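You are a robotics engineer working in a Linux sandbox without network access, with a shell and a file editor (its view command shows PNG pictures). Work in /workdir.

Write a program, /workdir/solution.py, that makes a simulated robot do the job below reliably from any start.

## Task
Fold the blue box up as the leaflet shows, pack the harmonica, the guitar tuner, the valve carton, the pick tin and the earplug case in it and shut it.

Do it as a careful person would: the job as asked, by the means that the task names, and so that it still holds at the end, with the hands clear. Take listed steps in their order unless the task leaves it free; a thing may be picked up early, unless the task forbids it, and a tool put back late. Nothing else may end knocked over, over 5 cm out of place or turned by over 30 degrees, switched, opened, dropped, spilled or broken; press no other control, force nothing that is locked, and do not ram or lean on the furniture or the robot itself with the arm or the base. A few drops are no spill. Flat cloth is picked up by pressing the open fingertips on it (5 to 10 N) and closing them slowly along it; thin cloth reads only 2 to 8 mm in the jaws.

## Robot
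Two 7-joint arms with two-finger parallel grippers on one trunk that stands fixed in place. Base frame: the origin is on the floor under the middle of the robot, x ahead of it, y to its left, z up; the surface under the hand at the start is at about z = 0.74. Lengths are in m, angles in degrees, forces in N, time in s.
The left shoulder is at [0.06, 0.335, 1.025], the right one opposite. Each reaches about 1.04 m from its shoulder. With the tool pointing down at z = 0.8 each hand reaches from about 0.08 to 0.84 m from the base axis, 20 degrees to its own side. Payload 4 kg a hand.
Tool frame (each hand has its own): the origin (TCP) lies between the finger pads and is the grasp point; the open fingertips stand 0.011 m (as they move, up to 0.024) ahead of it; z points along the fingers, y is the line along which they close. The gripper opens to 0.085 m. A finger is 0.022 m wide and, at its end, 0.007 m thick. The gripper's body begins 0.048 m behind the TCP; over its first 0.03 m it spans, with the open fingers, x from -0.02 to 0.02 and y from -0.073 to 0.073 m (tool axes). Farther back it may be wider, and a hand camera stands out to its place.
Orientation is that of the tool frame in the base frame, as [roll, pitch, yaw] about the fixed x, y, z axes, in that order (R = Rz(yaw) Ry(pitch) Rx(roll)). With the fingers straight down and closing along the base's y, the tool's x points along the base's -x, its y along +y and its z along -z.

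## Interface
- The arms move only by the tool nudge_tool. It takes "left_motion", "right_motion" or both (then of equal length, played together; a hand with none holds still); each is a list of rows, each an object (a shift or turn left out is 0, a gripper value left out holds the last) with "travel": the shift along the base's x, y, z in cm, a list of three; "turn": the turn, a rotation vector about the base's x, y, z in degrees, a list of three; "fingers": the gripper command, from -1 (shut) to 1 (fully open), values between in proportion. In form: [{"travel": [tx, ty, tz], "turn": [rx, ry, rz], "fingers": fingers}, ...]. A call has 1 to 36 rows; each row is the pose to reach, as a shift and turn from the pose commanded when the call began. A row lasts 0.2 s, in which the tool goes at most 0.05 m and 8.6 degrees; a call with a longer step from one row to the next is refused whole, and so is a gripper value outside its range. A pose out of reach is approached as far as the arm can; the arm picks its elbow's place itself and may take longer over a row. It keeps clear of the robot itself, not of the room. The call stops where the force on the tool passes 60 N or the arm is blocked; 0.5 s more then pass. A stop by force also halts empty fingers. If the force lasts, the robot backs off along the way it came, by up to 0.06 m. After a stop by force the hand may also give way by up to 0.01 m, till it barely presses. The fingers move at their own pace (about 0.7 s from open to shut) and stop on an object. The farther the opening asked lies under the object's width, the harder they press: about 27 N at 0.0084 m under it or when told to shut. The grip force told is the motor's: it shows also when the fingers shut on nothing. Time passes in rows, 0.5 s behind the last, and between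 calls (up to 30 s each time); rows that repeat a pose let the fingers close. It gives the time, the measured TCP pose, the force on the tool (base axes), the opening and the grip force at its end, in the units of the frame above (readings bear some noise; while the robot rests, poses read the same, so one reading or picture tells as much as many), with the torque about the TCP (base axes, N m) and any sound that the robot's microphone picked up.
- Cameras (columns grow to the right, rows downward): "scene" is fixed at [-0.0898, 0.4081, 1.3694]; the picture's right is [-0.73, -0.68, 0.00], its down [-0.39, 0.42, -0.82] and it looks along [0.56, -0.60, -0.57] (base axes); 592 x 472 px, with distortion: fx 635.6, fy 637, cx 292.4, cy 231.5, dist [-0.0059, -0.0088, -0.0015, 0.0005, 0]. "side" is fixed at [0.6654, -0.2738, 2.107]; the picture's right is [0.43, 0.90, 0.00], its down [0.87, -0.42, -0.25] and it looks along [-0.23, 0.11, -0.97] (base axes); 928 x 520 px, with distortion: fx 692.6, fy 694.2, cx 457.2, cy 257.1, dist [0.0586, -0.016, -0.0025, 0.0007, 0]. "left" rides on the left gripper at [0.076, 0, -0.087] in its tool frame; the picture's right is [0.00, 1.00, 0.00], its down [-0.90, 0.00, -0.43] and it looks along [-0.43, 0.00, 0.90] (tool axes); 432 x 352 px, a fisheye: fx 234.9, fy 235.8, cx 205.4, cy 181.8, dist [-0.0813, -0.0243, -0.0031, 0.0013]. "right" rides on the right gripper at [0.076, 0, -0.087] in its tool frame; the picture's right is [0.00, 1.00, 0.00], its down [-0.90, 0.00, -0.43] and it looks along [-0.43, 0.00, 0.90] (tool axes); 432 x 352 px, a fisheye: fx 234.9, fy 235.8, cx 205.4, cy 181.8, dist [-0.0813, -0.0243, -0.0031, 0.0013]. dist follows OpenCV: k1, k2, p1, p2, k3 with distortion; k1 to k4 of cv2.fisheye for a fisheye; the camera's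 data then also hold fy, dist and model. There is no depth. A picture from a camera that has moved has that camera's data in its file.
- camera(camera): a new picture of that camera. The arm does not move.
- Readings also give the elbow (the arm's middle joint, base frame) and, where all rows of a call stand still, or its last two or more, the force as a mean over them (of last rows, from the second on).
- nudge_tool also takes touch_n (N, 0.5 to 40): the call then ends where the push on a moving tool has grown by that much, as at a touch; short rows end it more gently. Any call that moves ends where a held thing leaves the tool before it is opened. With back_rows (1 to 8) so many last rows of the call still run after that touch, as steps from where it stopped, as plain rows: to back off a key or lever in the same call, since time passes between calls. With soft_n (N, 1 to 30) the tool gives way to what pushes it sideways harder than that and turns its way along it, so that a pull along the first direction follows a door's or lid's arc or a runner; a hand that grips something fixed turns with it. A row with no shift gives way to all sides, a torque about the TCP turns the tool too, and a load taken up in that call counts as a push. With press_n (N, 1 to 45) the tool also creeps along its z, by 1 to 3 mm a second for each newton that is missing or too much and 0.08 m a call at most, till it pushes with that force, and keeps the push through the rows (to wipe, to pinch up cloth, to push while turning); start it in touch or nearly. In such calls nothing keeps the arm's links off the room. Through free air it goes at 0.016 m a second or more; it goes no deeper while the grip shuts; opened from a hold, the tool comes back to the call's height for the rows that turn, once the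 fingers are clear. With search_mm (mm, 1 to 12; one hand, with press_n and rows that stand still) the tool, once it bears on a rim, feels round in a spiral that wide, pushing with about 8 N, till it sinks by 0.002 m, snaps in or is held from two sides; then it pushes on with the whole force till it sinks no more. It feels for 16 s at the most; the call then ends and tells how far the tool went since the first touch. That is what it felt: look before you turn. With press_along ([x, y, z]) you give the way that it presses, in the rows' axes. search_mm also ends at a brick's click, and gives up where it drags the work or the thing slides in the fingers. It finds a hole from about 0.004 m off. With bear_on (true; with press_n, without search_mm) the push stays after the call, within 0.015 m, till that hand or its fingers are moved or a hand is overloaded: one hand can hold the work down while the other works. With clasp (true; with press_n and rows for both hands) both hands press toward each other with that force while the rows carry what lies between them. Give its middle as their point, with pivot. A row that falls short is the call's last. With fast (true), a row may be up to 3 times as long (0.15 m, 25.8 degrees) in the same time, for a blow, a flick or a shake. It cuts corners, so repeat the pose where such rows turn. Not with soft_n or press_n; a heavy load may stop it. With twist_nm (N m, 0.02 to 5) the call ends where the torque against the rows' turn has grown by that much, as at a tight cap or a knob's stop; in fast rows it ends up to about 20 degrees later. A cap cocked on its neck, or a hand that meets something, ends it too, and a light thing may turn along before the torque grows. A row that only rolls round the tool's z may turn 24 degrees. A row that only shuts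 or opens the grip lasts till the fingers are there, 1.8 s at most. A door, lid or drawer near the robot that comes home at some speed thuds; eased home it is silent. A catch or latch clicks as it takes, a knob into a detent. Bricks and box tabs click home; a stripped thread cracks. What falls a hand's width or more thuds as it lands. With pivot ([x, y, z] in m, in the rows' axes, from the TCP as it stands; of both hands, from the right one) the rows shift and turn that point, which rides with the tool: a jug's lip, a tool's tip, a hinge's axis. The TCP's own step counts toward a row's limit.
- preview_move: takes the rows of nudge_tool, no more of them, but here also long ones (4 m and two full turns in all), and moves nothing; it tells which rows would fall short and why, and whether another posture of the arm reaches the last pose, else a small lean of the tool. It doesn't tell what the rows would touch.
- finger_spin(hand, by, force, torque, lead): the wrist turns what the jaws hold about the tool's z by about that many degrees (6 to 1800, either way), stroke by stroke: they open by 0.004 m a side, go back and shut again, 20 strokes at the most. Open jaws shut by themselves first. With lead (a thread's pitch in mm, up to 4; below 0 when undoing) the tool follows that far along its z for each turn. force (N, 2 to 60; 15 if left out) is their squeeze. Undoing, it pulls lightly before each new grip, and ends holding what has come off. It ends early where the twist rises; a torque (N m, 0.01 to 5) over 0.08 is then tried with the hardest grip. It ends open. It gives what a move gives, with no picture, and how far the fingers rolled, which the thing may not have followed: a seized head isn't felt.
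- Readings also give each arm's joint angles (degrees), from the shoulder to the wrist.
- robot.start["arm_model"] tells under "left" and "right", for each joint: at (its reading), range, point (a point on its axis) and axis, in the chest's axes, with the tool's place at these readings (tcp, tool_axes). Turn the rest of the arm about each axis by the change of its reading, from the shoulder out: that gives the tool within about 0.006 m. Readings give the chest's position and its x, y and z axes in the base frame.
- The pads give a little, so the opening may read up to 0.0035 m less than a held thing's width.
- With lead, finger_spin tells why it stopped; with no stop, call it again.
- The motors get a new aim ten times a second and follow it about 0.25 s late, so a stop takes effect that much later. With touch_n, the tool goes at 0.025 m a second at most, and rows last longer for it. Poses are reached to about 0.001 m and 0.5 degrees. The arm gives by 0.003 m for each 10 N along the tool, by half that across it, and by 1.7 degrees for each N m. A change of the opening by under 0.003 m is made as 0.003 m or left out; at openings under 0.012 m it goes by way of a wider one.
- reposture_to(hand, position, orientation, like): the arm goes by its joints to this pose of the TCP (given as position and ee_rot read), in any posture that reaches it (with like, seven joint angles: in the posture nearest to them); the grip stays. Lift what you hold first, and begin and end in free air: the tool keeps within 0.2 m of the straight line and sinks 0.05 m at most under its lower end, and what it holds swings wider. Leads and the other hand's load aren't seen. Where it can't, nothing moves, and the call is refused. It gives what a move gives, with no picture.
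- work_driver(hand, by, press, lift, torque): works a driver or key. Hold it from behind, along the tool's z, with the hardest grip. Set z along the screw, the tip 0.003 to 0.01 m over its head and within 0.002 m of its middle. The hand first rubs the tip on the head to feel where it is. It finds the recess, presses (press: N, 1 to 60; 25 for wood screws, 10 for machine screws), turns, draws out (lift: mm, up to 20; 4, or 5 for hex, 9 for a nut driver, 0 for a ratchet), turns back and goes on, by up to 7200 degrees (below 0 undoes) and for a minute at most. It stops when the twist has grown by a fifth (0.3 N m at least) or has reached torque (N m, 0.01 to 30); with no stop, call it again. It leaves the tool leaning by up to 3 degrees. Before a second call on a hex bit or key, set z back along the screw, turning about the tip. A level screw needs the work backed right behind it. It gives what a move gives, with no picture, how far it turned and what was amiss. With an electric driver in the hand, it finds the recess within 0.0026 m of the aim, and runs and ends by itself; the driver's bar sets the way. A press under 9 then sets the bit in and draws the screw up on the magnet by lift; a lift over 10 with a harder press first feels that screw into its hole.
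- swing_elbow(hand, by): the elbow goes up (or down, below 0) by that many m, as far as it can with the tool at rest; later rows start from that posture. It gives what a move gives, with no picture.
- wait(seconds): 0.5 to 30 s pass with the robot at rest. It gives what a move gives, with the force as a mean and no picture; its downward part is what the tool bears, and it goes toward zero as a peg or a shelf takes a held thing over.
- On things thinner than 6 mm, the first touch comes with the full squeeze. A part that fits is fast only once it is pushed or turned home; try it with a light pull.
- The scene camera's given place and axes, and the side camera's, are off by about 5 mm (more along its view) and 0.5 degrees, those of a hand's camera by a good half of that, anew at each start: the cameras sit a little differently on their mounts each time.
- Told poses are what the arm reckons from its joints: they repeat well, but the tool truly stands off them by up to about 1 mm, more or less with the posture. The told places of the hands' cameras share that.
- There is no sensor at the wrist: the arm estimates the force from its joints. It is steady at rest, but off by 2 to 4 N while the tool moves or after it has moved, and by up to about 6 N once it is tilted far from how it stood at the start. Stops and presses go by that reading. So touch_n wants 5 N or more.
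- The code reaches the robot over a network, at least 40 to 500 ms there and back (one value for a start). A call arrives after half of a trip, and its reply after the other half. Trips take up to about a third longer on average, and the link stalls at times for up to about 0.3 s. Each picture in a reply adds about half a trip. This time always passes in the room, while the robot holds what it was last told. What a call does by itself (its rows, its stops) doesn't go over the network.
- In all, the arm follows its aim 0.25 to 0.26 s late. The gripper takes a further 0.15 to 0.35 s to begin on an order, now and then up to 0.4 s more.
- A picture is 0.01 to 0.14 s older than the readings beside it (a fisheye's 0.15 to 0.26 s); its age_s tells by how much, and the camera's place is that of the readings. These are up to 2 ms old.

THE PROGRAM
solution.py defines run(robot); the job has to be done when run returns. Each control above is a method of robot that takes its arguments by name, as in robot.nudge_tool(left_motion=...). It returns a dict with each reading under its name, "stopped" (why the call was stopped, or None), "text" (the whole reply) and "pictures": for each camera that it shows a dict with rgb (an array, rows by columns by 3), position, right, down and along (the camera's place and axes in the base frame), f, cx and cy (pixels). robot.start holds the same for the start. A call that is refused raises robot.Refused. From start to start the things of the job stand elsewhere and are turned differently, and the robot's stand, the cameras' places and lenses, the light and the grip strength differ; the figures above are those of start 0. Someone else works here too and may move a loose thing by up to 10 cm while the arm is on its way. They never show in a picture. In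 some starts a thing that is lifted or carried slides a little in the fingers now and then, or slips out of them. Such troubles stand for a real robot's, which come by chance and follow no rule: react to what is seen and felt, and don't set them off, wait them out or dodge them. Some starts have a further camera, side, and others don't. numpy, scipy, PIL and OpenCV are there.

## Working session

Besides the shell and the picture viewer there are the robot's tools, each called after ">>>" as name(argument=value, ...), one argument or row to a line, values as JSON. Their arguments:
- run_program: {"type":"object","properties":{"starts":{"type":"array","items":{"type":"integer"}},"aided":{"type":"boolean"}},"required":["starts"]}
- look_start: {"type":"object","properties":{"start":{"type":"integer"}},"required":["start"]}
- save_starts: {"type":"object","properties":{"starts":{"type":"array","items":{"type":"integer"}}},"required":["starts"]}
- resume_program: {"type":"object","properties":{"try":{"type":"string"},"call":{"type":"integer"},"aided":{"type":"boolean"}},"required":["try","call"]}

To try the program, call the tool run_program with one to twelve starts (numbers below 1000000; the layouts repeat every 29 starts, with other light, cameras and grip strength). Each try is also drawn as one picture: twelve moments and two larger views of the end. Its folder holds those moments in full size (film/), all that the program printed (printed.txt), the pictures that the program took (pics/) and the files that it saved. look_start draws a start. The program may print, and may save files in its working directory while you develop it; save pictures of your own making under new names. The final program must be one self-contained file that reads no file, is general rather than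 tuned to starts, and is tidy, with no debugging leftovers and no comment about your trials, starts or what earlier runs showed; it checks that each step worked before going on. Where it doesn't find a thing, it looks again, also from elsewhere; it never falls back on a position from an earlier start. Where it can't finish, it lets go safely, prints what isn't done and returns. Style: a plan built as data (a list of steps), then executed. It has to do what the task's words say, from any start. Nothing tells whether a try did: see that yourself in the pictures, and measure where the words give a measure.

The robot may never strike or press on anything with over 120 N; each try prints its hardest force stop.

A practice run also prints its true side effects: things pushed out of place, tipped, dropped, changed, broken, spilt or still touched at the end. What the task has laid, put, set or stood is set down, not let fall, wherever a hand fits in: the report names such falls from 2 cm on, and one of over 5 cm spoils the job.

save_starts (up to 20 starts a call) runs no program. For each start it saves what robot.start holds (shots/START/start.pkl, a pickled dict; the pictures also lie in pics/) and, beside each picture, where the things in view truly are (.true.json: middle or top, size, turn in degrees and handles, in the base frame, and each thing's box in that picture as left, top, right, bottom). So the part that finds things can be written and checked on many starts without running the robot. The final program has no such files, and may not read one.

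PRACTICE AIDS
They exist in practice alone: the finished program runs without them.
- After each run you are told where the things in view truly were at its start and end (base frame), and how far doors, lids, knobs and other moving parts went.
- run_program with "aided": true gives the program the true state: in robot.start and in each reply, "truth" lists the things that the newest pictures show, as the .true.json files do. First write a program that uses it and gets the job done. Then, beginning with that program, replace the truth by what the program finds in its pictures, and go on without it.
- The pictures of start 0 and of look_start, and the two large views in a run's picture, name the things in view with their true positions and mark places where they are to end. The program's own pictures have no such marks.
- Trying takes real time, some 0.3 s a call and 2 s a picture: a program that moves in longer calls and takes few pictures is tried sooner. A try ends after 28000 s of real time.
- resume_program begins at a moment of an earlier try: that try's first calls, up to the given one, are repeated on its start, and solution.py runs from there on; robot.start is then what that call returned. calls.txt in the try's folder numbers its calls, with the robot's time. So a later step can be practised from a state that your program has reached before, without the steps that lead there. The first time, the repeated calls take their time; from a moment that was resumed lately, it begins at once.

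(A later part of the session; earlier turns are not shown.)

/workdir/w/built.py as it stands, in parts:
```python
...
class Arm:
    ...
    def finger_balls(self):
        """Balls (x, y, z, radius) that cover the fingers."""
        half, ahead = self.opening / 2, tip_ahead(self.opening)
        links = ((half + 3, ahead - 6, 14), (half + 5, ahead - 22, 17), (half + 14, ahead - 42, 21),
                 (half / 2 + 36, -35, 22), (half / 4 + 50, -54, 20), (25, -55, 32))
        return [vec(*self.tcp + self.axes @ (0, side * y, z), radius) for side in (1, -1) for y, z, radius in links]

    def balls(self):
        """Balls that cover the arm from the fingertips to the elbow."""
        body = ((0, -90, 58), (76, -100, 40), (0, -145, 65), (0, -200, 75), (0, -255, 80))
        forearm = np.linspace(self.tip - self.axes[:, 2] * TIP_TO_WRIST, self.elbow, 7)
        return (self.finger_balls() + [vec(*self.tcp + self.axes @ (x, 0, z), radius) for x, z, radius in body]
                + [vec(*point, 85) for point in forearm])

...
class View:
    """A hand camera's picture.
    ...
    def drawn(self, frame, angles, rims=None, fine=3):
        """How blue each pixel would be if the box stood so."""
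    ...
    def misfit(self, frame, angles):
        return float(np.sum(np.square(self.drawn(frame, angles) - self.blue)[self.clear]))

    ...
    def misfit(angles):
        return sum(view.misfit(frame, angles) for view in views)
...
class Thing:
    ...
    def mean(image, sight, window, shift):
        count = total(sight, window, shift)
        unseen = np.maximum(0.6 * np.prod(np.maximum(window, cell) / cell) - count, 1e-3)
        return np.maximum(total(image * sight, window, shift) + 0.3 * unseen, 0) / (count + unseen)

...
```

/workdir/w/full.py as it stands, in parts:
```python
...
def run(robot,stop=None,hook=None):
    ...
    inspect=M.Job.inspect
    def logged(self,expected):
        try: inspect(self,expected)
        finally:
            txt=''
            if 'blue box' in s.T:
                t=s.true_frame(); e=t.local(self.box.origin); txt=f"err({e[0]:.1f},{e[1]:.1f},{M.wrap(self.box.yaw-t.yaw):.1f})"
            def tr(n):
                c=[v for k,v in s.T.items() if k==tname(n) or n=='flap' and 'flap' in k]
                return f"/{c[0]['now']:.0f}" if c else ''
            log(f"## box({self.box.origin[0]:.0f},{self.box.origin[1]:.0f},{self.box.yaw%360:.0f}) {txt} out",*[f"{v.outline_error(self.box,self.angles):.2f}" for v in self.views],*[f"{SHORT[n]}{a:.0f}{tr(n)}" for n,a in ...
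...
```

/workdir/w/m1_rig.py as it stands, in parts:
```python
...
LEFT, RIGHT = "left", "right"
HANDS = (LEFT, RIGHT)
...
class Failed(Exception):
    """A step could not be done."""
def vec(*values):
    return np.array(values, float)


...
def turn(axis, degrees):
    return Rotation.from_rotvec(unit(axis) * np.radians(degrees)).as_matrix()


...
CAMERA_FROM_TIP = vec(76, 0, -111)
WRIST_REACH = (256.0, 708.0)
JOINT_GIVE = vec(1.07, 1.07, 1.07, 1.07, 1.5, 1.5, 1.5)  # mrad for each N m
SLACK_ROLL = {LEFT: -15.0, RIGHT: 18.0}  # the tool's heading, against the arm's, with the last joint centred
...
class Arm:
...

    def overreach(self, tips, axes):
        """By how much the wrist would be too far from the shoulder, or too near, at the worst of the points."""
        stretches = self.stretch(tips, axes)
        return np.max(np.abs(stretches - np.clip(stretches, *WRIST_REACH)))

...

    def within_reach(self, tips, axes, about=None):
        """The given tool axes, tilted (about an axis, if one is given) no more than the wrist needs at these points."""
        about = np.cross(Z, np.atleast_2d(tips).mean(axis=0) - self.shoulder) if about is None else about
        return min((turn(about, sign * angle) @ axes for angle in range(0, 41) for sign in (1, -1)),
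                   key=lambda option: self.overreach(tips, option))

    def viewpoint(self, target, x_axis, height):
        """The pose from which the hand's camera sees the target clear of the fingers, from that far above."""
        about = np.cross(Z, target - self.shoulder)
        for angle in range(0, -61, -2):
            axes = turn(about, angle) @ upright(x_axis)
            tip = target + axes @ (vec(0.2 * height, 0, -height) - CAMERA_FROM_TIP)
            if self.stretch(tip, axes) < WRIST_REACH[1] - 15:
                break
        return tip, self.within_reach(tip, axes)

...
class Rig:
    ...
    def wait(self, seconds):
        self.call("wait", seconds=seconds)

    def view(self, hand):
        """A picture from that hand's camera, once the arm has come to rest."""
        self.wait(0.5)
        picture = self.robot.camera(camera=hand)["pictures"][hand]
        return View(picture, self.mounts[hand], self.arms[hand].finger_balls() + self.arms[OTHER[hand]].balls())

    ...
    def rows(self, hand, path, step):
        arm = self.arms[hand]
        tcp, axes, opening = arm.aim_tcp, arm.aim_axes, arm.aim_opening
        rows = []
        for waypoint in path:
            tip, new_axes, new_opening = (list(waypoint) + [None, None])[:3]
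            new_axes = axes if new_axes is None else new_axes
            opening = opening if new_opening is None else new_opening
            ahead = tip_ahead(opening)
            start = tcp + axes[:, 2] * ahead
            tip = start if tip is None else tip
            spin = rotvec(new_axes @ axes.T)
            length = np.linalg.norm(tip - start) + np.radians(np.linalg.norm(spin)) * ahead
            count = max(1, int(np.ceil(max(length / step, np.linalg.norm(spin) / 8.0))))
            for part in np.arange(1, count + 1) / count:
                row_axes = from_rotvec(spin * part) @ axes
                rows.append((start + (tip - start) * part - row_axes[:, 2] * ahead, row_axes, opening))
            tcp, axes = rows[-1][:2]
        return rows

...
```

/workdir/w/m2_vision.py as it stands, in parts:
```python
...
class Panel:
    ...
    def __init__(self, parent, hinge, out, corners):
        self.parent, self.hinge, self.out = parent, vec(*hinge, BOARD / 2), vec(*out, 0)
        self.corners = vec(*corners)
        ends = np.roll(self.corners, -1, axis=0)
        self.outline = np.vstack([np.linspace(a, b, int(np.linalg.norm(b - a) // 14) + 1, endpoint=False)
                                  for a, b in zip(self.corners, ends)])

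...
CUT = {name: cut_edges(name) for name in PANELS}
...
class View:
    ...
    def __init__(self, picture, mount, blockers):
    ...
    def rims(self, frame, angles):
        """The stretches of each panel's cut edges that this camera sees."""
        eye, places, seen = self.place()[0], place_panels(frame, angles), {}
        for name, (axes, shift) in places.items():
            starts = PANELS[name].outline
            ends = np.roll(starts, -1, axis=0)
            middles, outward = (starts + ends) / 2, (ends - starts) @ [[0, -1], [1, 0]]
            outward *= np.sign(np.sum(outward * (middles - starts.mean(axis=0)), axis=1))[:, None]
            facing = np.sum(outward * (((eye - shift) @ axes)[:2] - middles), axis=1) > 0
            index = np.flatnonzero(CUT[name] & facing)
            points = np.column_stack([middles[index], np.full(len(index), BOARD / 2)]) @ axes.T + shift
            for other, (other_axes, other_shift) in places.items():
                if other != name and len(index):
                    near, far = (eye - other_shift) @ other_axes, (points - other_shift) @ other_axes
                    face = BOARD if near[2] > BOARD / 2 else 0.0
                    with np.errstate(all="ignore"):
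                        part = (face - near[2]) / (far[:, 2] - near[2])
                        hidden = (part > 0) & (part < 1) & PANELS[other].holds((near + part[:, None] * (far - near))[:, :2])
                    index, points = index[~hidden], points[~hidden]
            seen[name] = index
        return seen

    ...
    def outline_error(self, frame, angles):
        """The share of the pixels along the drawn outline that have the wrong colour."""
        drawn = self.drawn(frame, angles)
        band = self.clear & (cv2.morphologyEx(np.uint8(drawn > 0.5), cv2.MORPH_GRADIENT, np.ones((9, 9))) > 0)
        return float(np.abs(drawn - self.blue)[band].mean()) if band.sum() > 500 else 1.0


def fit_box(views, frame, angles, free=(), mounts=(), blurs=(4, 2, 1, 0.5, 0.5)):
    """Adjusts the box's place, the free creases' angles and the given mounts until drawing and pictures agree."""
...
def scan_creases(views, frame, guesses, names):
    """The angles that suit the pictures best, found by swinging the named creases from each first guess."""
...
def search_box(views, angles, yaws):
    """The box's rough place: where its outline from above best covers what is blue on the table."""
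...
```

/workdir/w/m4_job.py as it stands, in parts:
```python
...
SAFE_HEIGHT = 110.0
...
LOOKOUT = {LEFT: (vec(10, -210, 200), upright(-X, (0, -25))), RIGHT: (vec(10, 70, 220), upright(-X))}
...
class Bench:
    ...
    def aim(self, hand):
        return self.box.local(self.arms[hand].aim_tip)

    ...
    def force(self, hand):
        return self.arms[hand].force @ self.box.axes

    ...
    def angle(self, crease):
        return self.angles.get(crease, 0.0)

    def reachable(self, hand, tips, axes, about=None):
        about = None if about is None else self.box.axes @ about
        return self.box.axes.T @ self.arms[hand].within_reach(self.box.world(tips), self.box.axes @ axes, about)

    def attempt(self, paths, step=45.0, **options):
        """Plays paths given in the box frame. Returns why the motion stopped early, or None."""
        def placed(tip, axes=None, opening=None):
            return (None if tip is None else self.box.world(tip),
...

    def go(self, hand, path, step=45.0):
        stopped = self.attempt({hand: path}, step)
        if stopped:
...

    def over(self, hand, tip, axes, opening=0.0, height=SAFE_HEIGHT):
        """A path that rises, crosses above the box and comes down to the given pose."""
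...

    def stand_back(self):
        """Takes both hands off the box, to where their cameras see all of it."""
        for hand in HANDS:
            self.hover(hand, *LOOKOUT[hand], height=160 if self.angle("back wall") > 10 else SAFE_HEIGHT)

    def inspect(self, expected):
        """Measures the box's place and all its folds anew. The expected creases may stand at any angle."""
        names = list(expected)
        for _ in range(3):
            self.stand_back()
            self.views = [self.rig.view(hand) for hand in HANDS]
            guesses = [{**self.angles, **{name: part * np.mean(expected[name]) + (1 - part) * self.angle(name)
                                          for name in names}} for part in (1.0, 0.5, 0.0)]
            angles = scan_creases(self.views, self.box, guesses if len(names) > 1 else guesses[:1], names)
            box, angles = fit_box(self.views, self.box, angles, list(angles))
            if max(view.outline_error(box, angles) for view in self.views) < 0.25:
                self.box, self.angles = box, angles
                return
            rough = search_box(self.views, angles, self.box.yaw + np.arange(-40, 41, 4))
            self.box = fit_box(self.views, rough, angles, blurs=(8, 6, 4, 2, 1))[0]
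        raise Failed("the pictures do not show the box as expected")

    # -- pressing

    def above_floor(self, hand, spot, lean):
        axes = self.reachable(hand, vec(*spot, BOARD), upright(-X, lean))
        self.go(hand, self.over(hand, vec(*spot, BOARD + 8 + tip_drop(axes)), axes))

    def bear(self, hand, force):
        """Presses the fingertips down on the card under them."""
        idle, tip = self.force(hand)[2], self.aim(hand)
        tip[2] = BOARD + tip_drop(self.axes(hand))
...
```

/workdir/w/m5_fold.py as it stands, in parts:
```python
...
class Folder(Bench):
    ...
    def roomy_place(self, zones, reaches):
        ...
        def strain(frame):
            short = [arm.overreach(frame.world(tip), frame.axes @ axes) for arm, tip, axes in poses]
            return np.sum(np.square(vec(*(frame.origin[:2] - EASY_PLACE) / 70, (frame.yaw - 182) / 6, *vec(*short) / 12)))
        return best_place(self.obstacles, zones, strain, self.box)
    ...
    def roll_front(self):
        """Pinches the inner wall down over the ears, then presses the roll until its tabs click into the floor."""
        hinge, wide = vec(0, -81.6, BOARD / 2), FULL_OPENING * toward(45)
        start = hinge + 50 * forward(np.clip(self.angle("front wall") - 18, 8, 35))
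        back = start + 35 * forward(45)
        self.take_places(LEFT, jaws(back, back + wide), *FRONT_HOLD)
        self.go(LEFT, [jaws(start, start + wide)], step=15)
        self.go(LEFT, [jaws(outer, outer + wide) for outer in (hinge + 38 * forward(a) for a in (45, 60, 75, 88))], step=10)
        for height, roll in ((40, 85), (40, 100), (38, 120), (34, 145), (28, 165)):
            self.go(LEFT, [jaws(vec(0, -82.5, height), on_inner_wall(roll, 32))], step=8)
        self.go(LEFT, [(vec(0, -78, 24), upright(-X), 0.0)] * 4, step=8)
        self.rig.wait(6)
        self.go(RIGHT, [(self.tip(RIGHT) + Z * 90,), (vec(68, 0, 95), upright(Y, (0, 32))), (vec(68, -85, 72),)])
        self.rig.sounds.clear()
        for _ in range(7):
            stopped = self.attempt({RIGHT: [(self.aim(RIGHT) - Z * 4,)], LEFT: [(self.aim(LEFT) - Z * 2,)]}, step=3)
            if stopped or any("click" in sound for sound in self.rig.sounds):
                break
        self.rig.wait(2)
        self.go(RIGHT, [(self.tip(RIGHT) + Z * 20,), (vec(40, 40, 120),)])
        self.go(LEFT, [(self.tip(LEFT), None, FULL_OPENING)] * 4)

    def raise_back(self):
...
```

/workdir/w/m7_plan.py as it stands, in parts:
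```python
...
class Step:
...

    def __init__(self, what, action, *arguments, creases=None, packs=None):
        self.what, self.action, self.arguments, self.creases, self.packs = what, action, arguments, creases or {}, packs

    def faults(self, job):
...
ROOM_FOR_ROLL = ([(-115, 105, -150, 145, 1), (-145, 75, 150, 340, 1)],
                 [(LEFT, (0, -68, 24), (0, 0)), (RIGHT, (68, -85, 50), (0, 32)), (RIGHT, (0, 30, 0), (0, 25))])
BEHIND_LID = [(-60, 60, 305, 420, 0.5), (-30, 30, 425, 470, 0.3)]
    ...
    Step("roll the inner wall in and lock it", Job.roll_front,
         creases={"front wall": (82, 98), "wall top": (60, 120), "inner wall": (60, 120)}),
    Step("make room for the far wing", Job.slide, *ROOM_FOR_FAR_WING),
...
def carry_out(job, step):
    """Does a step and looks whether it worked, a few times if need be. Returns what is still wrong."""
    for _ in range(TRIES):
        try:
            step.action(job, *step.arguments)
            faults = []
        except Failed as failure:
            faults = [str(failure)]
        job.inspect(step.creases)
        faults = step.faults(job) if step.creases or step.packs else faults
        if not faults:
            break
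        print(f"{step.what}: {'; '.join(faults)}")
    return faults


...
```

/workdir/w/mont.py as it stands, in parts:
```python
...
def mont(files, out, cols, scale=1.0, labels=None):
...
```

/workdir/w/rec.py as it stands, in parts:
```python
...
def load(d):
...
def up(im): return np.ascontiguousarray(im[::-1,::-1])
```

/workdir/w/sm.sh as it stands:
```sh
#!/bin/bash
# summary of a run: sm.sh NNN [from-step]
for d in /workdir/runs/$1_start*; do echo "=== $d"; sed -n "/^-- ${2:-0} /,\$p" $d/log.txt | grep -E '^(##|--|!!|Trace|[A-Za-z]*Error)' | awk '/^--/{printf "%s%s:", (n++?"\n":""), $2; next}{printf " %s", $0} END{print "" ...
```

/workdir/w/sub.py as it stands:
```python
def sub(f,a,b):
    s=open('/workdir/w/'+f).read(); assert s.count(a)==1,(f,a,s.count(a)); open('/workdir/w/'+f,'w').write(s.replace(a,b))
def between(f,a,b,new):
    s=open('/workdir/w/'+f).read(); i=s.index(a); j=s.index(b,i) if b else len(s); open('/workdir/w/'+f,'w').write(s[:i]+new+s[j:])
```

```bash
cd /workdir; w/sm.sh 050 3 520 | sed -E 's/ (ns|fs|fbe|nbe|ffe|nfe)(8[4-9]|9[0-3])\/(8[4-9]|9[0-3])//g; s/ out//g'; for s in 1 53; do sed -n '/^-- 15/,$p' runs/050_start$s/log.txt | grep -E '^(--|!!|[0-9]+ +[LR]\[)' | sed 's/ELB[-0-9.]*//; s/ [lr][bf]e=[0-9]*//g; s/ [lr]s=[0-9]*//g' | cut -c1-190 | head -24; done
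```

```text
=== /workdir/runs/050_start1
3: box(416,-138,180) err(0.0,-1.3,-0.3) 0.10 0.10
4: box(455,-151,183) err(0.2,-1.1,-0.0) 0.10 0.10
5: box(455,-151,183) err(0.1,-1.2,-0.2) 0.11 0.09 fs82/82
6: box(455,-151,183) err(0.3,-1.3,-0.2) 0.10 0.08 ns81/81 fs81/82
7: box(454,-150,183) err(0.6,-1.2,0.0) 0.08 0.07 ns81/81 fs81/82
8: box(454,-150,183) err(0.5,-1.4,-0.1) 0.09 0.06 ns81/81 fs81/82
9: box(454,-150,183) err(0.4,-1.5,-0.1) 0.09 0.06 ns81/81 fs81/82
10: box(454,-150,183) err(0.5,-1.3,-0.1) 0.09 0.06 fs82/82
11: box(454,-151,183) err(0.5,-0.9,-0.1) 0.08 0.06
12: box(454,-151,183) err(0.4,-0.9,-0.1) 0.12 0.08 iw97/89
13: box(454,-152,183) err(0.4,-0.7,-0.1) 0.06 0.10 iw96/90 fw45/43
14: box(454,-152,183) err(0.6,-0.8,-0.1) 0.06 0.10 iw95/90 fw45/43
15: box(457,-155,182) err(0.7,-1.1,-0.0) 0.14 0.05 iw112/96 fw94/90 wt-0/83 box(461,-155,182) err(1.0,-0.3,0.0) 0.12 0.05 iw90/90 fw89/90 wt32/89 box(466,-155,182) err(0.8,-0.5,-0.1) 0.12 0.05 iw96/87 fw89/90 wt32/92
=== /workdir/runs/050_start45
3: box(399,-150,180) err(-0.7,-1.2,-0.0) 0.12 0.11
4: box(448,-163,183) err(-0.9,-0.8,0.1) 0.13 0.12
5: box(448,-163,183) err(-1.0,-0.8,0.1) 0.11 0.10 fs82/81
6: box(448,-163,183) err(-0.6,-1.1,0.1) 0.10 0.08 ns83/82 fs80/81
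7: box(448,-162,183) err(-0.7,-1.1,-0.0) 0.08 0.06 ns83/82 fs80/80
8: box(448,-162,183) err(-0.7,-1.1,-0.2) 0.08 0.05 ns83/83 fs80/80
9: box(448,-162,183) err(-0.7,-1.0,-0.2) 0.08 0.05 ns83/83 fs80/80
10: box(448,-162,183) err(-0.6,-1.3,-0.2) 0.09 0.05 fs80/80
11: box(447,-162,183) err(-0.5,-1.1,-0.1) 0.09 0.05
12: box(447,-163,183) err(-0.7,-0.3,0.1) 0.12 0.06 iw97/92
13: box(447,-163,183) err(-0.2,-0.8,0.1) 0.07 0.08 iw98/92 fw45/44
14: box(447,-164,183) err(-0.2,-0.5,0.1) 0.06 0.07 iw99/92 fw44/44
15: box(451,-167,183) err(0.0,-1.0,0.4) 0.15 0.06 nfe83/90 iw96/90 fw93/90 wt8/90 box(453,-170,183) err(-0.4,-0.6,0.1) 0.14 0.06 nfe82/90 iw80/87 fw90/90 wt32/92 box(455,-173,183) err(-0.2,-0.7,0.2) 0.15 0.06 nfe81/90 iw96/89 fw93/90 wt8/90
=== /workdir/runs/050_start53
3: box(542,-288,179) err(-0.2,-0.7,0.1) 0.11 0.11
4: box(580,-254,192) err(-0.1,-0.7,-0.0) 0.11 0.11
5: box(580,-254,192) err(-0.6,-0.7,-0.1) 0.11 0.11 fs81/80 fbe82/87
6: box(580,-254,192) err(-0.2,-0.5,-0.0) 0.10 0.09 ns82/82 fs80/80 fbe83/87
7: box(580,-254,192) err(-0.5,-0.7,0.2) 0.08 0.07 ns81/82 fs75/75
8: box(580,-254,192) err(-0.2,-0.3,0.2) 0.08 0.05 ns82/82 fs75/75
9: box(580,-254,192) err(-0.1,-0.3,0.2) 0.08 0.06 ns82/82 fs75/75
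10: box(580,-254,192) err(-0.3,-0.1,0.2) 0.08 0.06 fs75/75
11: box(580,-254,192) err(-0.4,0.1,0.0) 0.08 0.06
12: box(580,-255,192) err(-0.3,0.2,0.2) 0.10 0.06 iw97/89
13: box(579,-255,192) err(0.1,0.3,0.0) 0.06 0.08 iw98/89 fw45/43
14: box(571,-229,180) err(0.1,0.4,0.1) 0.05 0.09 iw98/89 fw44/43
15: !! Failed: the left hand was stopped: of reach box(571,-229,180) err(-0.4,0.2,-0.0) 0.05 0.09 iw98/90 fw44/51 Traceback (most recent call last):
-- 15 roll the inner wall in and lock it
218  R[ 0.5 29.8 13. ] F[ 3 -1 -2] box[-0.4  1.2]0  fw=43 iw=90
219  L[  -0.9 -120.6   79.2] F[ 1  0 -1] w85.3 box[-0.4  1.2]0  fw=43 iw=90 wt=8
220  R[-0.7 30.1  2.7] F[-1 -2 33] box[-0.4  1.2]0  fw=43 iw=90 wt=8
221  L[ -0.3 -96.3  54. ] F[2 0 0] w85.3 box[-0.4  1.2]0  fw=43 iw=90 wt=8
222  L[ -0.3 -54.3  69.3] F[ 3 -3 -1] w85.3 box[-0.4  1.2]0  fw=85 iw=90 wt=8
223  L[ -0.1 -64.3  51.9] F[ 1 -1 -1] w44.3 box[-0.4  1.2]0  fw=88 iw=89 wt=8
224  L[ -0.1 -64.6  46.7] F[ 1 -2 -1] w38.9 box[-0.4  1.2]0  fw=88 iw=95 wt=8
225  L[ -0.1 -65.6  42.3] F[-1 -1  2] w44.3 box[-0.4  1.2]0  fw=83 iw=107 wt=9
226  L[ -0.6 -70.2  34.5] F[-1 -2  4] w26.9 box[-0.4  1.2]0  fw=90 iw=130 wt=11
227  L[ -0.5 -73.7  32.6] F[ 3 -3 12] w22.5 box[-0.4  1.2]0  fw=90 iw=130 wt=23
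228  L[ -0.8 -75.1  29.6] F[0 4 8] w14.5 box[-0.4  1.2]0  fw=90 iw=126 wt=39
230  R[ 67.8 -82.3  73.1] F[5 6 0] box[-2.6 -1.7]0/tilt1 fw=90 iw=120 wt=59
231  L[ -3.  -79.8  26.6] F[-1 -5 10] w9.2 R[ 69.2 -84.2  68.6] F[ 5  1 -1] box[-2.5 -0.7]0 fw=90 iw=120 wt=59
232  L[ -3.2 -79.   26.5] F[ 0 -3 11] w9.2 R[ 68.5 -84.5  65.7] F[5 2 1] box[-3.5 -0.6]0 fw=90 iw=120 wt=59
233  L[ -3.3 -78.9  26.5] F[ 0 -3 16] w9.2 R[ 68.9 -85.1  63.7] F[6 1 6] box[-3.5 -0.6]0 fw=90 iw=120 wt=59
234  L[ -3.3 -78.9  26.4] F[ 2 -4 18] w9.2 R[ 69.2 -85.3  63.3] F[ 5  4 16] box[-3.5 -0.6]0 fw=90 iw=120 wt=60
235  L[ -3.5 -79.1  25.8] F[ 2 -6 21] w9.2 R[ 69.3 -84.9  62.8] F[ 9  3 23] box[-3.5 -0.6]0 fw=90 iw=119 wt=60
236  L[ -3.7 -79.3  25.2] F[ 0 -8 20] w9.2 R[ 69.3 -83.8  62.1] F[10  8 34] box[-3.5 -0.6]0/tilt1 fw=90 iw=118 wt=62
237  L[ -3.9 -79.6  23.3] F[ 3 -7 22] w9.7 R[ 69.1 -83.5  60.1] F[ 8  8 38] box[-3.5 -0.6]0/tilt1 fw=90 iw=104 wt=77
239  R[ 40.3  38.9 120.6] F[ 1 -3 -1] box[-3.4  3.3]0 fw=90 iw=96 wt=84
240  L[ -4.6 -76.1  21.4] F[0 1 0] w85.3 box[-4.3  4.4]-1 fw=90 iw=96 wt=83
241  L[   9.3 -209.6  200. ] F[0 0 0] box[-4.3  4.4]-1 fw=90 iw=96 wt=83
242  R[  9.9  69.7 220.1] F[ 3 -3  0] box[-4.3  4.4]-1 fw=90 iw=96 wt=83
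-- 15 roll the inner wall in and lock it
221  R[ 0.1 29.9 12.2] F[1 1 0] box[ 0.  -0.4]-0  fw=43 iw=89
222  L[  -0.  -122.2   77.8] F[ 2  2 -1] w85.3 box[ 0.  -0.4]-0  fw=43 iw=89 wt=9
223  R[-0.1 29.8  3.4] F[-2  2 37] box[ 0.  -0.4]-0  fw=43 iw=89 wt=9
224  L[ -0.  -97.1  53.8] F[2 2 0] w85.3 box[ 0.  -0.4]-0  fw=43 iw=89 wt=9
225  L[ -0.  -55.   70.3] F[ 3 -1 -1] w85.3 box[ 0.  -0.4]-0  fw=85 iw=89 wt=9
226  L[  0.1 -65.5  52.3] F[ 2  0 -2] w45.6 box[ 0.  -0.4]-0  fw=86 iw=89 wt=9
227  L[  0.  -64.6  47.9] F[ 2 -2 -2] w40.8 box[ 0.  -0.4]-0  fw=88 iw=93 wt=9
228  L[ -0.5 -65.8  42.5] F[-1  0  1] w35.1 box[ 0.  -0.4]-0  fw=90 iw=107 wt=10
229  L[ -0.4 -70.6  37.7] F[-1 -2  7] w27.3 box[ 0.  -0.4]-0  fw=90 iw=122 wt=16
230  L[ -0.4 -73.2  37.6] F[-2 -2  7] w22.4 box[ 0.  -0.4]-0  fw=90 iw=127 wt=18 left hand out of reach, approached as far as the arm can: row 2 (row 2: joint 4 at its end (1 is at the shoul
!! Failed: the left hand was stopped: out of reach
231  L[  1.4 -71.1  85.4] F[ 0  2 -1] w18.1 box[ 0.  -0.4]-0  fw=51 iw=90 wt=9 stopped in row 2 (left hand): the held thing left the tool; the commanded pose is now the measured one
```

```bash
cd /workdir/w; cat mont.py; grep -h -E 'heard|click' ../runs/050_start{1,45}/log.txt | cut -c1-200; ls ../runs/050_start45/pics | tail -8; cat > t5.py <<'E'
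from rec import *
from PIL import Image
def job_at(run,label):
    L=pickle.load(open(f'/workdir/runs/{run}/log.pkl','rb'))
    line=[l for l in open(f'/workdir/runs/{run}/log.txt') if l.startswith(f'== {label}:')][0]; t=float(line.split('t=')[1].split()[0]); n=int(line.split()[3])
    for f in sorted(glob.glob('/workdir/w/states/*.pkl'),key=os.path.getmtime)[::-1]:
        if abs(float(os.path.basename(f).split('_')[0])-t)<1:
            j,nn,lab=pickle.load(open(f,'rb'))
            if lab==label and nn==n: return j
def pic(run,name,j,hand):
    c=json.load(open(f'/workdir/runs/{run}/pics/{name}.json')); c['rgb']=np.array(Image.open(f'/workdir/runs/{run}/pics/{name}.png').convert('RGB'))
    return View(c,j.rig.mounts[hand],j.arms[hand].finger_balls()+j.arms[OTHER[hand]].balls())
def last(run,j): return [pic(run,os.path.basename(sorted(glob.glob(f'/workdir/runs/{run}/pics/*_{h}.png'),key=lambda f:int(os.path.basename(f).split('_')[0]))[-1])[:-4],j,h) for h in HANDS]
def diff(v,box,ang):
    d=v.drawn(box,ang); im=np.dstack([v.blue,np.minimum(d,v.blue),d])*255*(0.4+0.6*v.clear[...,None]); return im.astype('u1')
if __name__=='__main__':
    j=job_at('050_start45',15); V=last('050_start45',j); ims=[]
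    good={**j.angles,'front wall':90,'wall top':90,'inner wall':90,'near front ear':90}
    for v in V:
        print(v.misfit(j.box,j.angles),v.misfit(j.box,good))
        ims+=[v.rgb[...,::-1].astype('u1'),diff(v,j.box,j.angles),diff(v,j.box,good)]
    mont(ims,'/workdir/w/a.png',3,1.2)
    j=job_at('050_start53',13); im=cv2.cvtColor((255-j.obstacles*200).astype('u1'),cv2.COLOR_GRAY2BGR); cv2.imwrite('/workdir/w/b.png',cv2.resize(up(im),None,fx=2,fy=2))
E
python3 t5.py
```

```text
import sys, cv2, numpy as np
def mont(files, out, cols, scale=1.0, labels=None):
    ims=[cv2.imread(f) if isinstance(f,str) else f for f in files]
    ims=[cv2.resize(i,None,fx=scale,fy=scale,interpolation=cv2.INTER_AREA if scale<1 else cv2.INTER_CUBIC) for i in ims]
    h=max(i.shape[0] for i in ims); w=max(i.shape[1] for i in ims)
    rows=(len(ims)+cols-1)//cols
    M=np.zeros((rows*h,cols*w,3),np.uint8)
    for k,i in enumerate(ims):
        i=i.copy()
        lab=labels[k] if labels else (files[k].split('/')[-1] if isinstance(files[k],str) else str(k))
        cv2.putText(i,lab,(3,14),cv2.FONT_HERSHEY_SIMPLEX,0.45,(0,255,255),1)
        M[(k//cols)*h:(k//cols)*h+i.shape[0],(k%cols)*w:(k%cols)*w+i.shape[1]]=i
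    cv2.imwrite(out,M)
if __name__=='__main__':
    mont(sys.argv[4:],sys.argv[1],int(sys.argv[2]),float(sys.argv[3]))
238  box[-3.5 -0.6]-1/tilt1 fw=90 iw=96 lbe=87 lfe=90 ls=89 rbe=88 rfe=90 rs=89 wt=84 heard: click, click
236  L[ -3.4 -79.1  20.1] F[  1 -10  20] w9.7 R[ 69.1 -83.1  59.7] F[ 4  9 42] box[-2.2 -0.6]0/tilt1 fw=90 iw=98 lbe=88 lfe=90 ls=89 rbe=88 rfe=90 rs=89 wt=83 heard: click, click
315_left.json
315_left.png
317_right.json
317_right.png
346_left.json
346_left.png
348_right.json
348_right.png
1950.19482421875 1913.690673828125
1645.6494140625 1621.1417236328125
```

View /workdir/w/a.png

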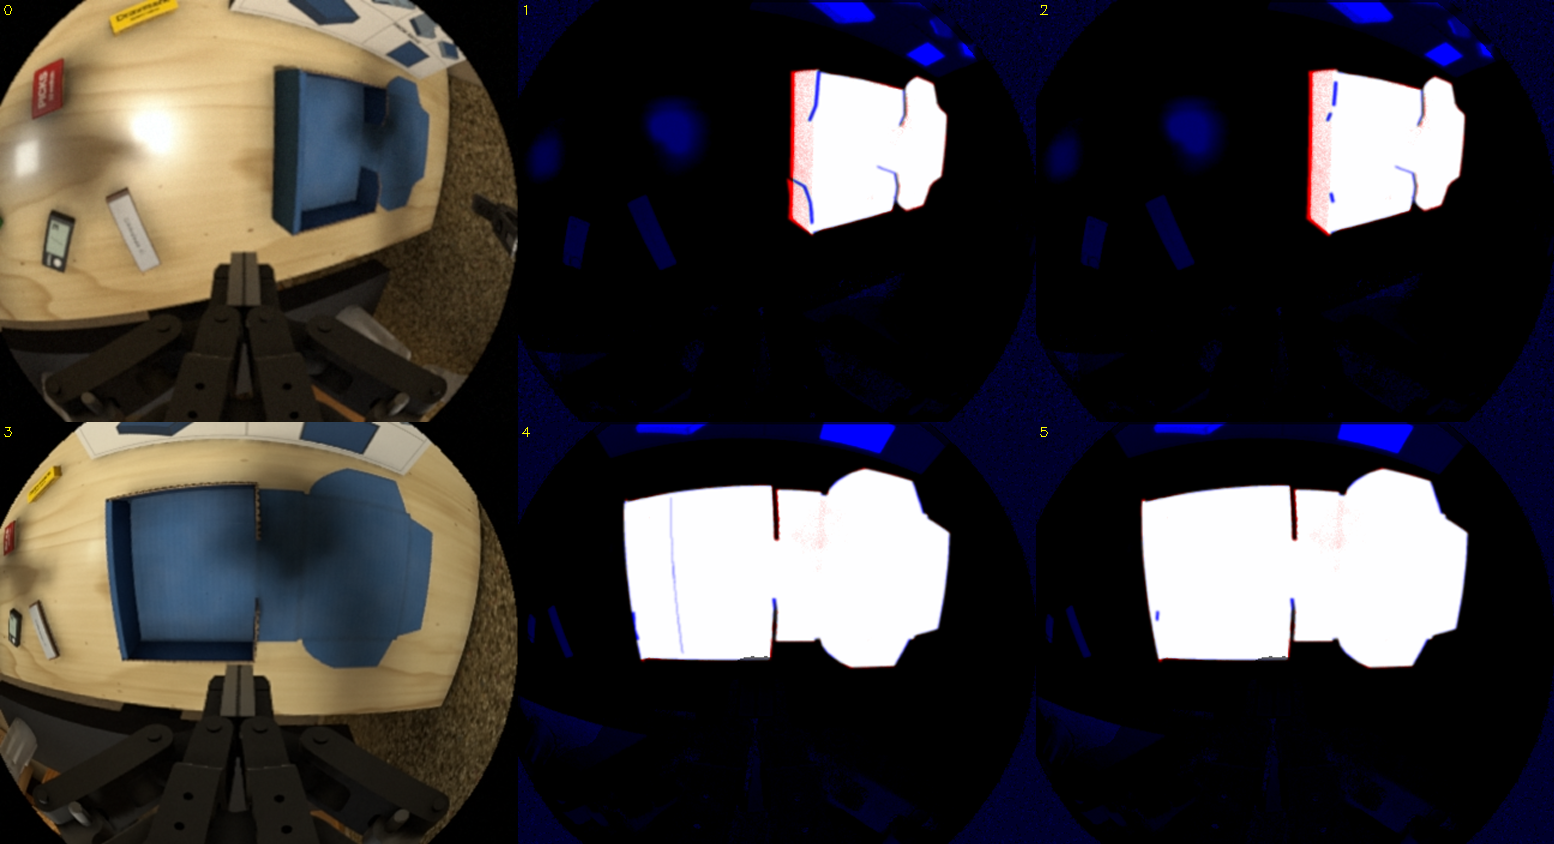

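View /workdir/w/b.png

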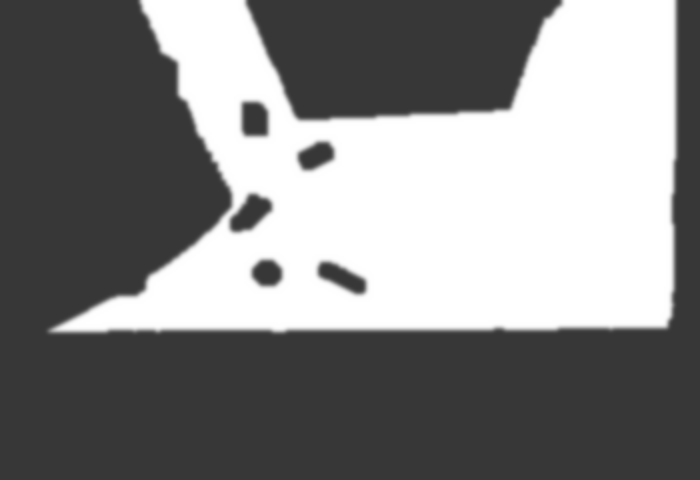

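```bash
cd /workdir/w; python3 - <<'E'
from sub import *
sub('m1_rig.py','WRIST_REACH = (256.0, 708.0)\n','EASY_REACH = (256.0, 708.0)  # from the shoulder to the wrist\nFULL_REACH = (249.0, 725.0)\n')
sub('m1_rig.py','def overreach(self, tips, axes):','def overreach(self, tips, axes, reach=EASY_REACH):')
sub('m1_rig.py','np.clip(stretches, *WRIST_REACH)','np.clip(stretches, *reach)')
sub('m1_rig.py','WRIST_REACH[1] - 15','EASY_REACH[1] - 15')
between('m1_rig.py','    def within_reach','    def viewpoint','''    def within_reach(self, tips, axes, about=None, reach=EASY_REACH):
        """The given tool axes, tilted (about an axis, if one is given) no more than the wrist needs at these points."""
        if not self.overreach(tips, axes, reach):
            return axes
        about = np.cross(Z, np.atleast_2d(tips).mean(axis=0) - self.shoulder) if about is None else about
        return min((turn(about, sign * angle) @ axes for angle in range(0, 41) for sign in (1, -1)),
                   key=lambda option: self.overreach(tips, option, reach))

''')
sub('m1_rig.py','''            new_axes = axes if new_axes is None else new_axes
''','')
sub('m1_rig.py','''            tip = start if tip is None else tip
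''','''            tip = start if tip is None else tip
            new_axes = arm.within_reach(tip, axes if new_axes is None else new_axes, reach=FULL_REACH)
''')
sub('m5_fold.py','*vec(*short) / 12','*vec(*short) / 9')
sub('m5_fold.py','(34, 145), (28, 165)','(32, 145), (26, 165)')
between('m5_fold.py','        self.rig.sounds.clear()','        self.go(RIGHT, [(self.tip(RIGHT) + Z * 20,)','''        self.rig.sounds.clear()
        self.go(RIGHT, [(self.aim(RIGHT) - Z * 8,)], step=4)
        for _ in range(9):
            lower = {hand: [(self.aim(hand) - Z * depth,)] for hand, depth, limit in ((RIGHT, 3, 47), (LEFT, 2, 22))
                     if self.force(hand)[2] < limit}
            if not lower or self.attempt(lower, step=3) or " ".join(self.rig.sounds).count("click") >= 2:
                break
        self.rig.wait(2)
''')
between('m4_job.py','    def stand_back','    # -- pressing','''    def stand_back(self):
        """Takes both hands off the box, to where their cameras see all of it."""
        for hand in HANDS:
            tip, axes = LOOKOUT[hand]
            height = 160 if self.angle("back wall") > 10 else SAFE_HEIGHT
            if self.arms[hand].opening > self.arms[hand].aim_opening + 1.5:
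                self.attempt({hand: [(self.tip(hand), None, 70.0)] * 4})
            for _ in range(3):
                if not self.attempt({hand: self.over(hand, tip, self.reachable(hand, tip, axes), 0.0, height)}):
                    break

    def inspect(self, watched, implied):
        """Measures the box's place and all its folds anew.

        The watched creases may stand at any angle. The implied ones have their given angles if the step has worked.
        """
        hoped = {**self.angles, **implied, **{name: np.mean(bounds) for name, bounds in watched.items()}}
        for _ in range(3):
            self.stand_back()
            self.views = [self.rig.view(hand) for hand in HANDS]
            guesses = [hoped, self.angles] if implied or len(watched) > 1 else [hoped]
            angles = scan_creases(self.views, self.box, guesses, list(watched))
            box, angles = fit_box(self.views, self.box, angles, list(angles))
            if max(view.outline_error(box, angles) for view in self.views) < 0.25:
                self.box, self.angles = box, angles
                return
            rough = search_box(self.views, angles, self.box.yaw + np.arange(-40, 41, 4))
            self.box = fit_box(self.views, rough, angles, blurs=(8, 6, 4, 2, 1))[0]
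        raise Failed("the pictures do not show the box as expected")

''')
sub('m2_vision.py','''            index = np.flatnonzero(CUT[name] & facing)
''','''            rolled_in = name.endswith("front ear") and angles.get("wall top", 0) > 60
            index = np.flatnonzero(CUT[name] & facing & (not rolled_in))
''')
sub('m7_plan.py','''    def __init__(self, what, action, *arguments, creases=None, packs=None):
        self.what, self.action, self.arguments, self.creases, self.packs = what, action, arguments, creases or {}, packs
''','''    def __init__(self, what, action, *arguments, creases=None, implied=None, packs=None):
        self.what, self.action, self.arguments = what, action, arguments
        self.creases, self.implied, self.packs = creases or {}, implied or {}, packs
''')
sub('m7_plan.py','''creases={"front wall": (82, 98), "wall top": (60, 120), "inner wall": (60, 120)}),''','''creases={"front wall": (82, 98)}, implied={"wall top": 90.0, "inner wall": 90.0}),''')
sub('m7_plan.py','job.inspect(step.creases)','job.inspect(step.creases, step.implied)')
sub('m7_plan.py','[(LEFT, (0, -68, 24), (0, 0)),','[(LEFT, (0, -72, 24), (0, 2)),')
sub('full.py','''    def logged(self,expected):
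        try: inspect(self,expected)''','''    def logged(self,*a):
        try: inspect(self,*a)''')
E
python3 -c "import dev"; grep -h '^== 14' ../runs/050_start{1,45}/log.txt | cut -c1-40
```

```text
== 14: call 217 t=556 wall=561 fw=43 iw=
== 14: call 216 t=566 wall=560 fw=44 iw=
```

>>> resume_program(
  try="050_start1",
  call=217,
  aided=true,
)

```text
start 1: the program ran to its end; ended at 1270 s after 370 calls; force stops 0; side effects: none; picture: runs/051_start1/film.png
truly, at the start (base frame, m): blue box middle [0.434, -0.176, 0.741], turned -176.0 degrees; harmonica middle [0.406, 0.305, 0.749], turned 7.0 degrees; blue box inside top [0.434, -0.178, 0.743], turned -176.0 degrees; guitar tuner middle [0.484, 0.14, 0.748], turned -130.0 degrees; valve carton middle [0.27, 0.057, 0.752], turned -149.0 degrees; pick tin middle [0.391, 0.123, 0.749], turned -12.0 degrees; earplug case middle [0.267, 0.257, 0.749], turned -154.0 degrees; orange t-shirt middle [0.615, 0.445, 0.778], its own corners (two of the hem, then the upper outer ends) [[0.603, 0.426, 0.745], [0.612, 0.477, 0.746], [0.585, 0.533, 0.745], [0.676, 0.395, 0.745]], the middle of its top edge [0.608, 0.47, 0.813], 18% lying open; card tray middle [0.615, 0.455, 0.762], turned -90.0 degrees; blue box front wall middle [0.426, -0.068, 0.741], turned to -0.0 degrees (shut 90.0, open 0.0); blue box wall top middle [0.424, -0.038, 0.741], turned to -0.0 degrees (shut 90.0, open 0.0); folded orange t-shirt middle [0.363, 0.49, 0.771], turned -89.0 degrees; blue box inner wall middle [0.422, -0.009, 0.741], turned to -0.0 degrees (shut 90.0, open 0.0); blue box left front ear middle [0.549, -0.06, 0.741], turned to -0.0 degrees (shut 90.0, open 0.0); blue box left side middle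 [0.557, -0.167, 0.741], turned to 0.0 degrees (shut 90.0, open 0.0); folded orange t-shirt middle [0.373, 0.495, 0.75], turned -91.0 degrees
truly, at the end (base frame, m): blue box middle [0.461, -0.148, 0.741], turned -176.0 degrees; harmonica middle [0.406, 0.305, 0.749], turned 7.0 degrees; blue box inside top [0.461, -0.15, 0.743], turned -176.0 degrees; guitar tuner middle [0.484, -0.132, 0.751], turned 93.0 degrees; valve carton middle [0.435, -0.134, 0.755], turned -86.0 degrees; pick tin middle [0.397, -0.153, 0.752], turned 94.0 degrees; earplug case middle [0.525, -0.145, 0.752], turned -87.0 degrees; blue box right lid wing middle [0.384, -0.327, 0.84], turned to 94.8 degrees (shut 90.0, open 0.0); blue box lid flap middle [0.479, -0.393, 0.891], turned to 46.1 degrees (shut 90.0, open 0.0); blue box lid middle [0.475, -0.331, 0.822], turned to 0.1 degrees (shut 90.0, open 0.0); blue box left lid wing middle [0.563, -0.314, 0.84], turned to 96.5 degrees (shut 90.0, open 0.0); blue box wall top middle [0.456, -0.07, 0.795], turned to 89.2 degrees (shut 90.0, open 0.0); blue box right back ear middle [0.4, -0.232, 0.768], turned to 87.9 degrees (shut 90.0, open 0.0); blue box back wall middle [0.469, -0.25, 0.758], turned to 38.3 degrees (shut 90.0, open 0.0); blue box left back ear middle [0.534, -0.222, 0.768], turned to 87.6 degrees (shut 90.0, open 0.0); blue box front wall middle [0.455, -0.066, 0.768], turned to 89.5 degrees (shut 90.0, open 0.0)
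truly, parts that move: blue box front wall turns from 90 (shut) to 0 (open) degrees: -0 at the start, -0.1 to 90.5 on the way, 89.5 at the end; blue box wall top turns from 90 (shut) to 0 (open) degrees: -0 at the start, -0 to 92 on the way, 89.2 at the end; blue box inner wall turns from 90 (shut) to 0 (open) degrees: -0 at the start, -0 to 150.2 on the way, 90 at the end; blue box left front ear turns from 90 (shut) to 0 (open) degrees: -0 at the start, -27.9 to 146.8 on the way, 89.6 at the end; blue box left side turns from 90 (shut) to 0 (open) degrees: 0 at the start, 0 to 146.8 on the way, 89.3 at the end; blue box right front ear turns from 90 (shut) to 0 (open) degrees: -0 at the start, -22.8 to 148.3 on the way, 89.6 at the end; blue box right side turns from 90 (shut) to 0 (open) degrees: 0 at the start, 0 to 144.4 on the way, 89.3 at the end; blue box back wall turns from 90 (shut) to 0 (open) degrees: -0 at the start, -1 to 83.3 on the way, 38.3 at the end
NOT DONE 26 pack the harmonica ['it is not seen in its place']
```

```bash
cd /workdir; sed -i "s/| cut -c1-/| sed -E 's, (ns|fs|fbe|nbe|ffe|nfe|fw|wt|iw)(8[3-9]|9[0-5])\/(8[4-9]|9[0-3]),,g; s, out,,g' | cut -c1-/" w/sm.sh; w/sm.sh 051 15 400; cat > w/tr.sh <<'E'
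#!/bin/bash
# trace: tr.sh RUN from to
sed -n "/^-- $2 /,/^-- $3 /p" /workdir/runs/$1/log.txt | grep -E '^(--|!!|[0-9]+ +[LR]\[|.*heard)' | sed -E 's/ ELB[-0-9.]*//; s/ ([lr][bf]e|[lr]s|fw|wt|iw)=(8[4-9]|9[0-3])//g; s/ +/ /g' | cut -c1-${4:-170}
E
chmod +x w/tr.sh; w/tr.sh 051_start1 25 27
```

```text
=== /workdir/runs/051_start1
15: box(457,-151,182) err(0.3,-0.7,-0.0) 0.08 0.09 iw98/86 fw55/52 box(462,-152,182) err(0.5,-0.8,-0.1) 0.12 0.05
16: box(398,-150,180) err(0.8,-0.6,-0.2) 0.13 0.05
17: box(395,-152,179) err(0.8,-0.4,0.0) 0.13 0.06 fwg96/97
18: box(457,-150,183) err(0.8,-0.5,-0.0) 0.13 0.05 fwg96/97
19: box(460,-149,184) err(1.1,-0.0,-0.3) 0.13 0.07 fwg95/96 nw102/95
20: box(460,-148,184) err(1.1,0.9,-0.2) 0.11 0.06 fwg95/96 nw99/95 flap52/51
21: box(461,-151,184) err(0.3,2.9,0.0) 0.08 0.08 fwg96/96 nw97/95 flap48/46 bw40/38 lid-1/0
22: box(461,-151,184) err(0.7,3.4,0.1) 0.09 0.07 fwg96/96 nw95/95 flap48/46 bw40/38 lid-1/0
23: box(461,-151,184) err(0.6,3.2,0.2) 0.08 0.07 fwg96/96 nw95/95 flap47/46 bw40/38 lid-2/0
24: box(461,-151,184) err(0.5,3.4,0.1) 0.09 0.07 fwg96/96 nw94/95 flap48/46 bw40/38 lid-2/0
25: box(461,-151,184) err(0.4,3.3,0.1) 0.09 0.07 fwg96/96 nw94/95 flap48/46 bw40/38 lid-2/0
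26: !! Failed: it is not in sight box(461,-152,184) err(0.5,3.6,0.1) 0.08 0.07 fwg96/96 nw94/95 flap48/46 bw40/38 lid-2/0 !! Failed: it is not in sight box(461,-152,184) err(0.6,3.6,0.2) 0.08 0.07 fwg96/96 nw94/95 flap48/46 bw40/38 lid-2/0 !! Failed: it is not in sight box(461,-152,184) err(0.6,3.5,0.1) 0.08 0.07 fwg96/96 nw94/95 flap48/46 bw40/38 lid-2/0
-- 25 pack the earplug case
474 R[ 10.2 269.6 240.6] F[-2 -2 -1] box[-0.5 -3.4]-0 llw=96 lf=46 rlw=95
475 L[ -35.6 -219.5 288.3] F[-1 1 1] box[-0.5 -3.4]-0 bw=38 llw=96 lf=46 rlw=95
478 L[ 175. -449.4 138.1] F[0 1 1] w85.3 box[-0.5 -3.4]-0 bw=38 llw=96 lf=46 rlw=95
481 L[ 164.1 -420.2 64.1] F[1 2 1] w85.3 box[-0.5 -3.4]-0 bw=38 llw=96 lf=46 rlw=95
484 L[ 164.2 -420.5 31.1] F[-1 2 0] w62.4 box[-0.5 -3.4]-0 bw=38 llw=96 lf=46 rlw=95
485 L[ 164.2 -420.3 4.7] F[-1 1 1] w62.4 box[-0.5 -3.4]-0 bw=38 llw=96 lf=46 rlw=95
486 L[ 164.5 -420.4 2.1] F[-1 1 1] w48.7 box[-0.5 -3.4]-0 bw=38 llw=96 lf=46 rlw=95
487 L[ 164.4 -420.3 17.2] F[0 1 1] w48.7 box[-0.5 -3.4]-0 bw=38 llw=96 lf=46 rlw=95
488 L[-65.5 -3.8 75.3] F[0 2 0] w48.7 box[-0.5 -3.4]-0 bw=38 lf=46
491 L[-65.7 -3.6 22. ] F[-1 1 2] w48.7 box[-0.5 -3.4]-0 bw=38 lf=46
492 L[-66. -2.7 7.3] F[0 2 2] w48.7 box[-0.5 -3.4]-0 bw=38 lf=46
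493 L[-65.6 -3.1 8.4] F[1 2 1] w55.6 box[-0.5 -3.4]-0 bw=38 lf=46
494 L[-65.2 -3.8 74.9] F[-1 0 0] w55.6 box[-0.5 -3.4]-0 bw=38 lf=46
495 L[ 9.8 -210.1 200.5] F[1 1 2] box[-0.5 -3.4]-0 llw=96 lf=46 rlw=95
496 R[ 9.3 69.1 220.1] F[-2 -2 -1] box[-0.5 -3.4]-0 bw=38 llw=96 lf=46 rlw=95
-- 26 pack the harmonica
501 R[ 10. 269.6 240.6] F[ 1 -3 0] box[-0.4 -3.3]-0 llw=96 lf=46 rlw=95
502 L[ -35.3 -219.5 288.2] F[0 3 0] box[-0.4 -3.3]-0 bw=38 llw=96 lf=46 rlw=95
505 L[-27. -29.9 138.3] F[-1 1 0] w85.3 box[-0.4 -3.3]-0 lf=46
508 L[ -49.7 -419.3 288.6] F[0 2 1] box[-0.4 -3.3]-0 bw=38 llw=96 lf=46 rlw=95
511 L[-202. -291.1 287.8] F[-1 1 2] box[-0.4 -3.3]-0 bw=38 llw=96 lf=46 rlw=95
514 L[ 107.5 -330.2 288.4] F[-1 1 1] box[-0.4 -3.3]-0 bw=38 llw=96 lf=46 rlw=95
517 L[-46.2 -88.4 287.9] F[0 2 0] box[-0.4 -3.3]-0 bw=38 llw=96 lf=46 rlw=95
520 L[ 24.4 -64.2 138. ] F[-1 2 0] w85.3 box[-0.4 -3.3]-0 lf=46
!! Failed: it is not in sight
523 L[ 9.5 -210.2 200.3] F[1 1 1] box[-0.4 -3.3]-0 llw=96 lf=46 rlw=95
524 R[ 9.6 69.4 220.7] F[ 0 -3 2] box[-0.4 -3.3]-0 bw=38 llw=96 lf=46 rlw=95
529 R[ 10.2 270.5 240.2] F[-1 -1 0] box[-0.5 -3.6]-0 llw=96 lf=46 rlw=95
530 L[ -36. -219.8 288.5] F[0 1 0] box[-0.5 -3.6]-0 bw=38 llw=96 lf=46 rlw=95
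533 L[-26.7 -29.9 137.7] F[0 1 2] w84.8 box[-0.5 -3.6]-0 lf=46
536 L[ -49.7 -419.5 288.4] F[-1 0 1] box[-0.5 -3.6]-0 bw=38 llw=96 lf=46 rlw=95
539 L[-201.5 -291.2 287.7] F[0 1 1] box[-0.5 -3.6]-0 bw=38 llw=96 lf=46 rlw=95
542 L[ 107.1 -330.4 288.6] F[0 2 0] box[-0.5 -3.6]-0 bw=38 llw=96 lf=46 rlw=95
545 L[-46.1 -88.7 287.9] F[-1 1 1] box[-0.5 -3.6]-0 bw=38 llw=96 lf=46 rlw=95
548 L[ 25.2 -63.4 138.2] F[-1 1 0] w85.3 box[-0.5 -3.6]-0 lf=46
551 L[-22.8 -63.4 139.1] F[1 2 0] w85.3 box[-0.5 -3.6]-0 lf=46
!! Failed: it is not in sight
554 L[ 9.6 -210.2 200. ] F[2 1 1] box[-0.5 -3.6]-0 llw=96 lf=46 rlw=95
555 R[ 9.6 69.4 220.3] F[ 1 -3 0] box[-0.5 -3.6]-0 bw=38 llw=96 lf=46 rlw=95
560 R[ 10.4 269.5 240.3] F[ 0 -2 1] box[-0.6 -3.6]-0 llw=96 lf=46 rlw=95
561 L[ -35.8 -219.9 288.5] F[1 1 1] box[-0.6 -3.6]-0 bw=38 llw=96 lf=46 rlw=95
564 L[-27.3 -29.9 137.9] F[-1 2 2] w85.3 box[-0.6 -3.6]-0 lf=46
567 L[ -50.2 -419.3 288.5] F[0 2 0] box[-0.6 -3.6]-0 bw=38 llw=96 lf=46 rlw=95
570 L[-202.4 -290.7 287.5] F[0 0 1] box[-0.6 -3.6]-0 bw=38 llw=96 lf=46 rlw=95
573 L[ 107.5 -330.7 288.6] F[0 1 1] box[-0.6 -3.6]-0 bw=38 llw=96 lf=46 rlw=95
576 L[-46.4 -88.6 288.2] F[0 1 0] box[-0.6 -3.6]-0 bw=38 llw=96 lf=46 rlw=95
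579 L[ 25. -64.3 138.5] F[0 1 0] w85.3 box[-0.6 -3.6]-0 lf=46
!! Failed: it is not in sight
582 L[ 9.1 -210.3 201. ] F[1 2 0] box[-0.6 -3.6]-0 llw=96 lf=46 rlw=95
583 R[ 10. 69.1 220.5] F[ 0 -1 1] box[-0.6 -3.6]-0 bw=38 llw=96 lf=46 rlw=95
```

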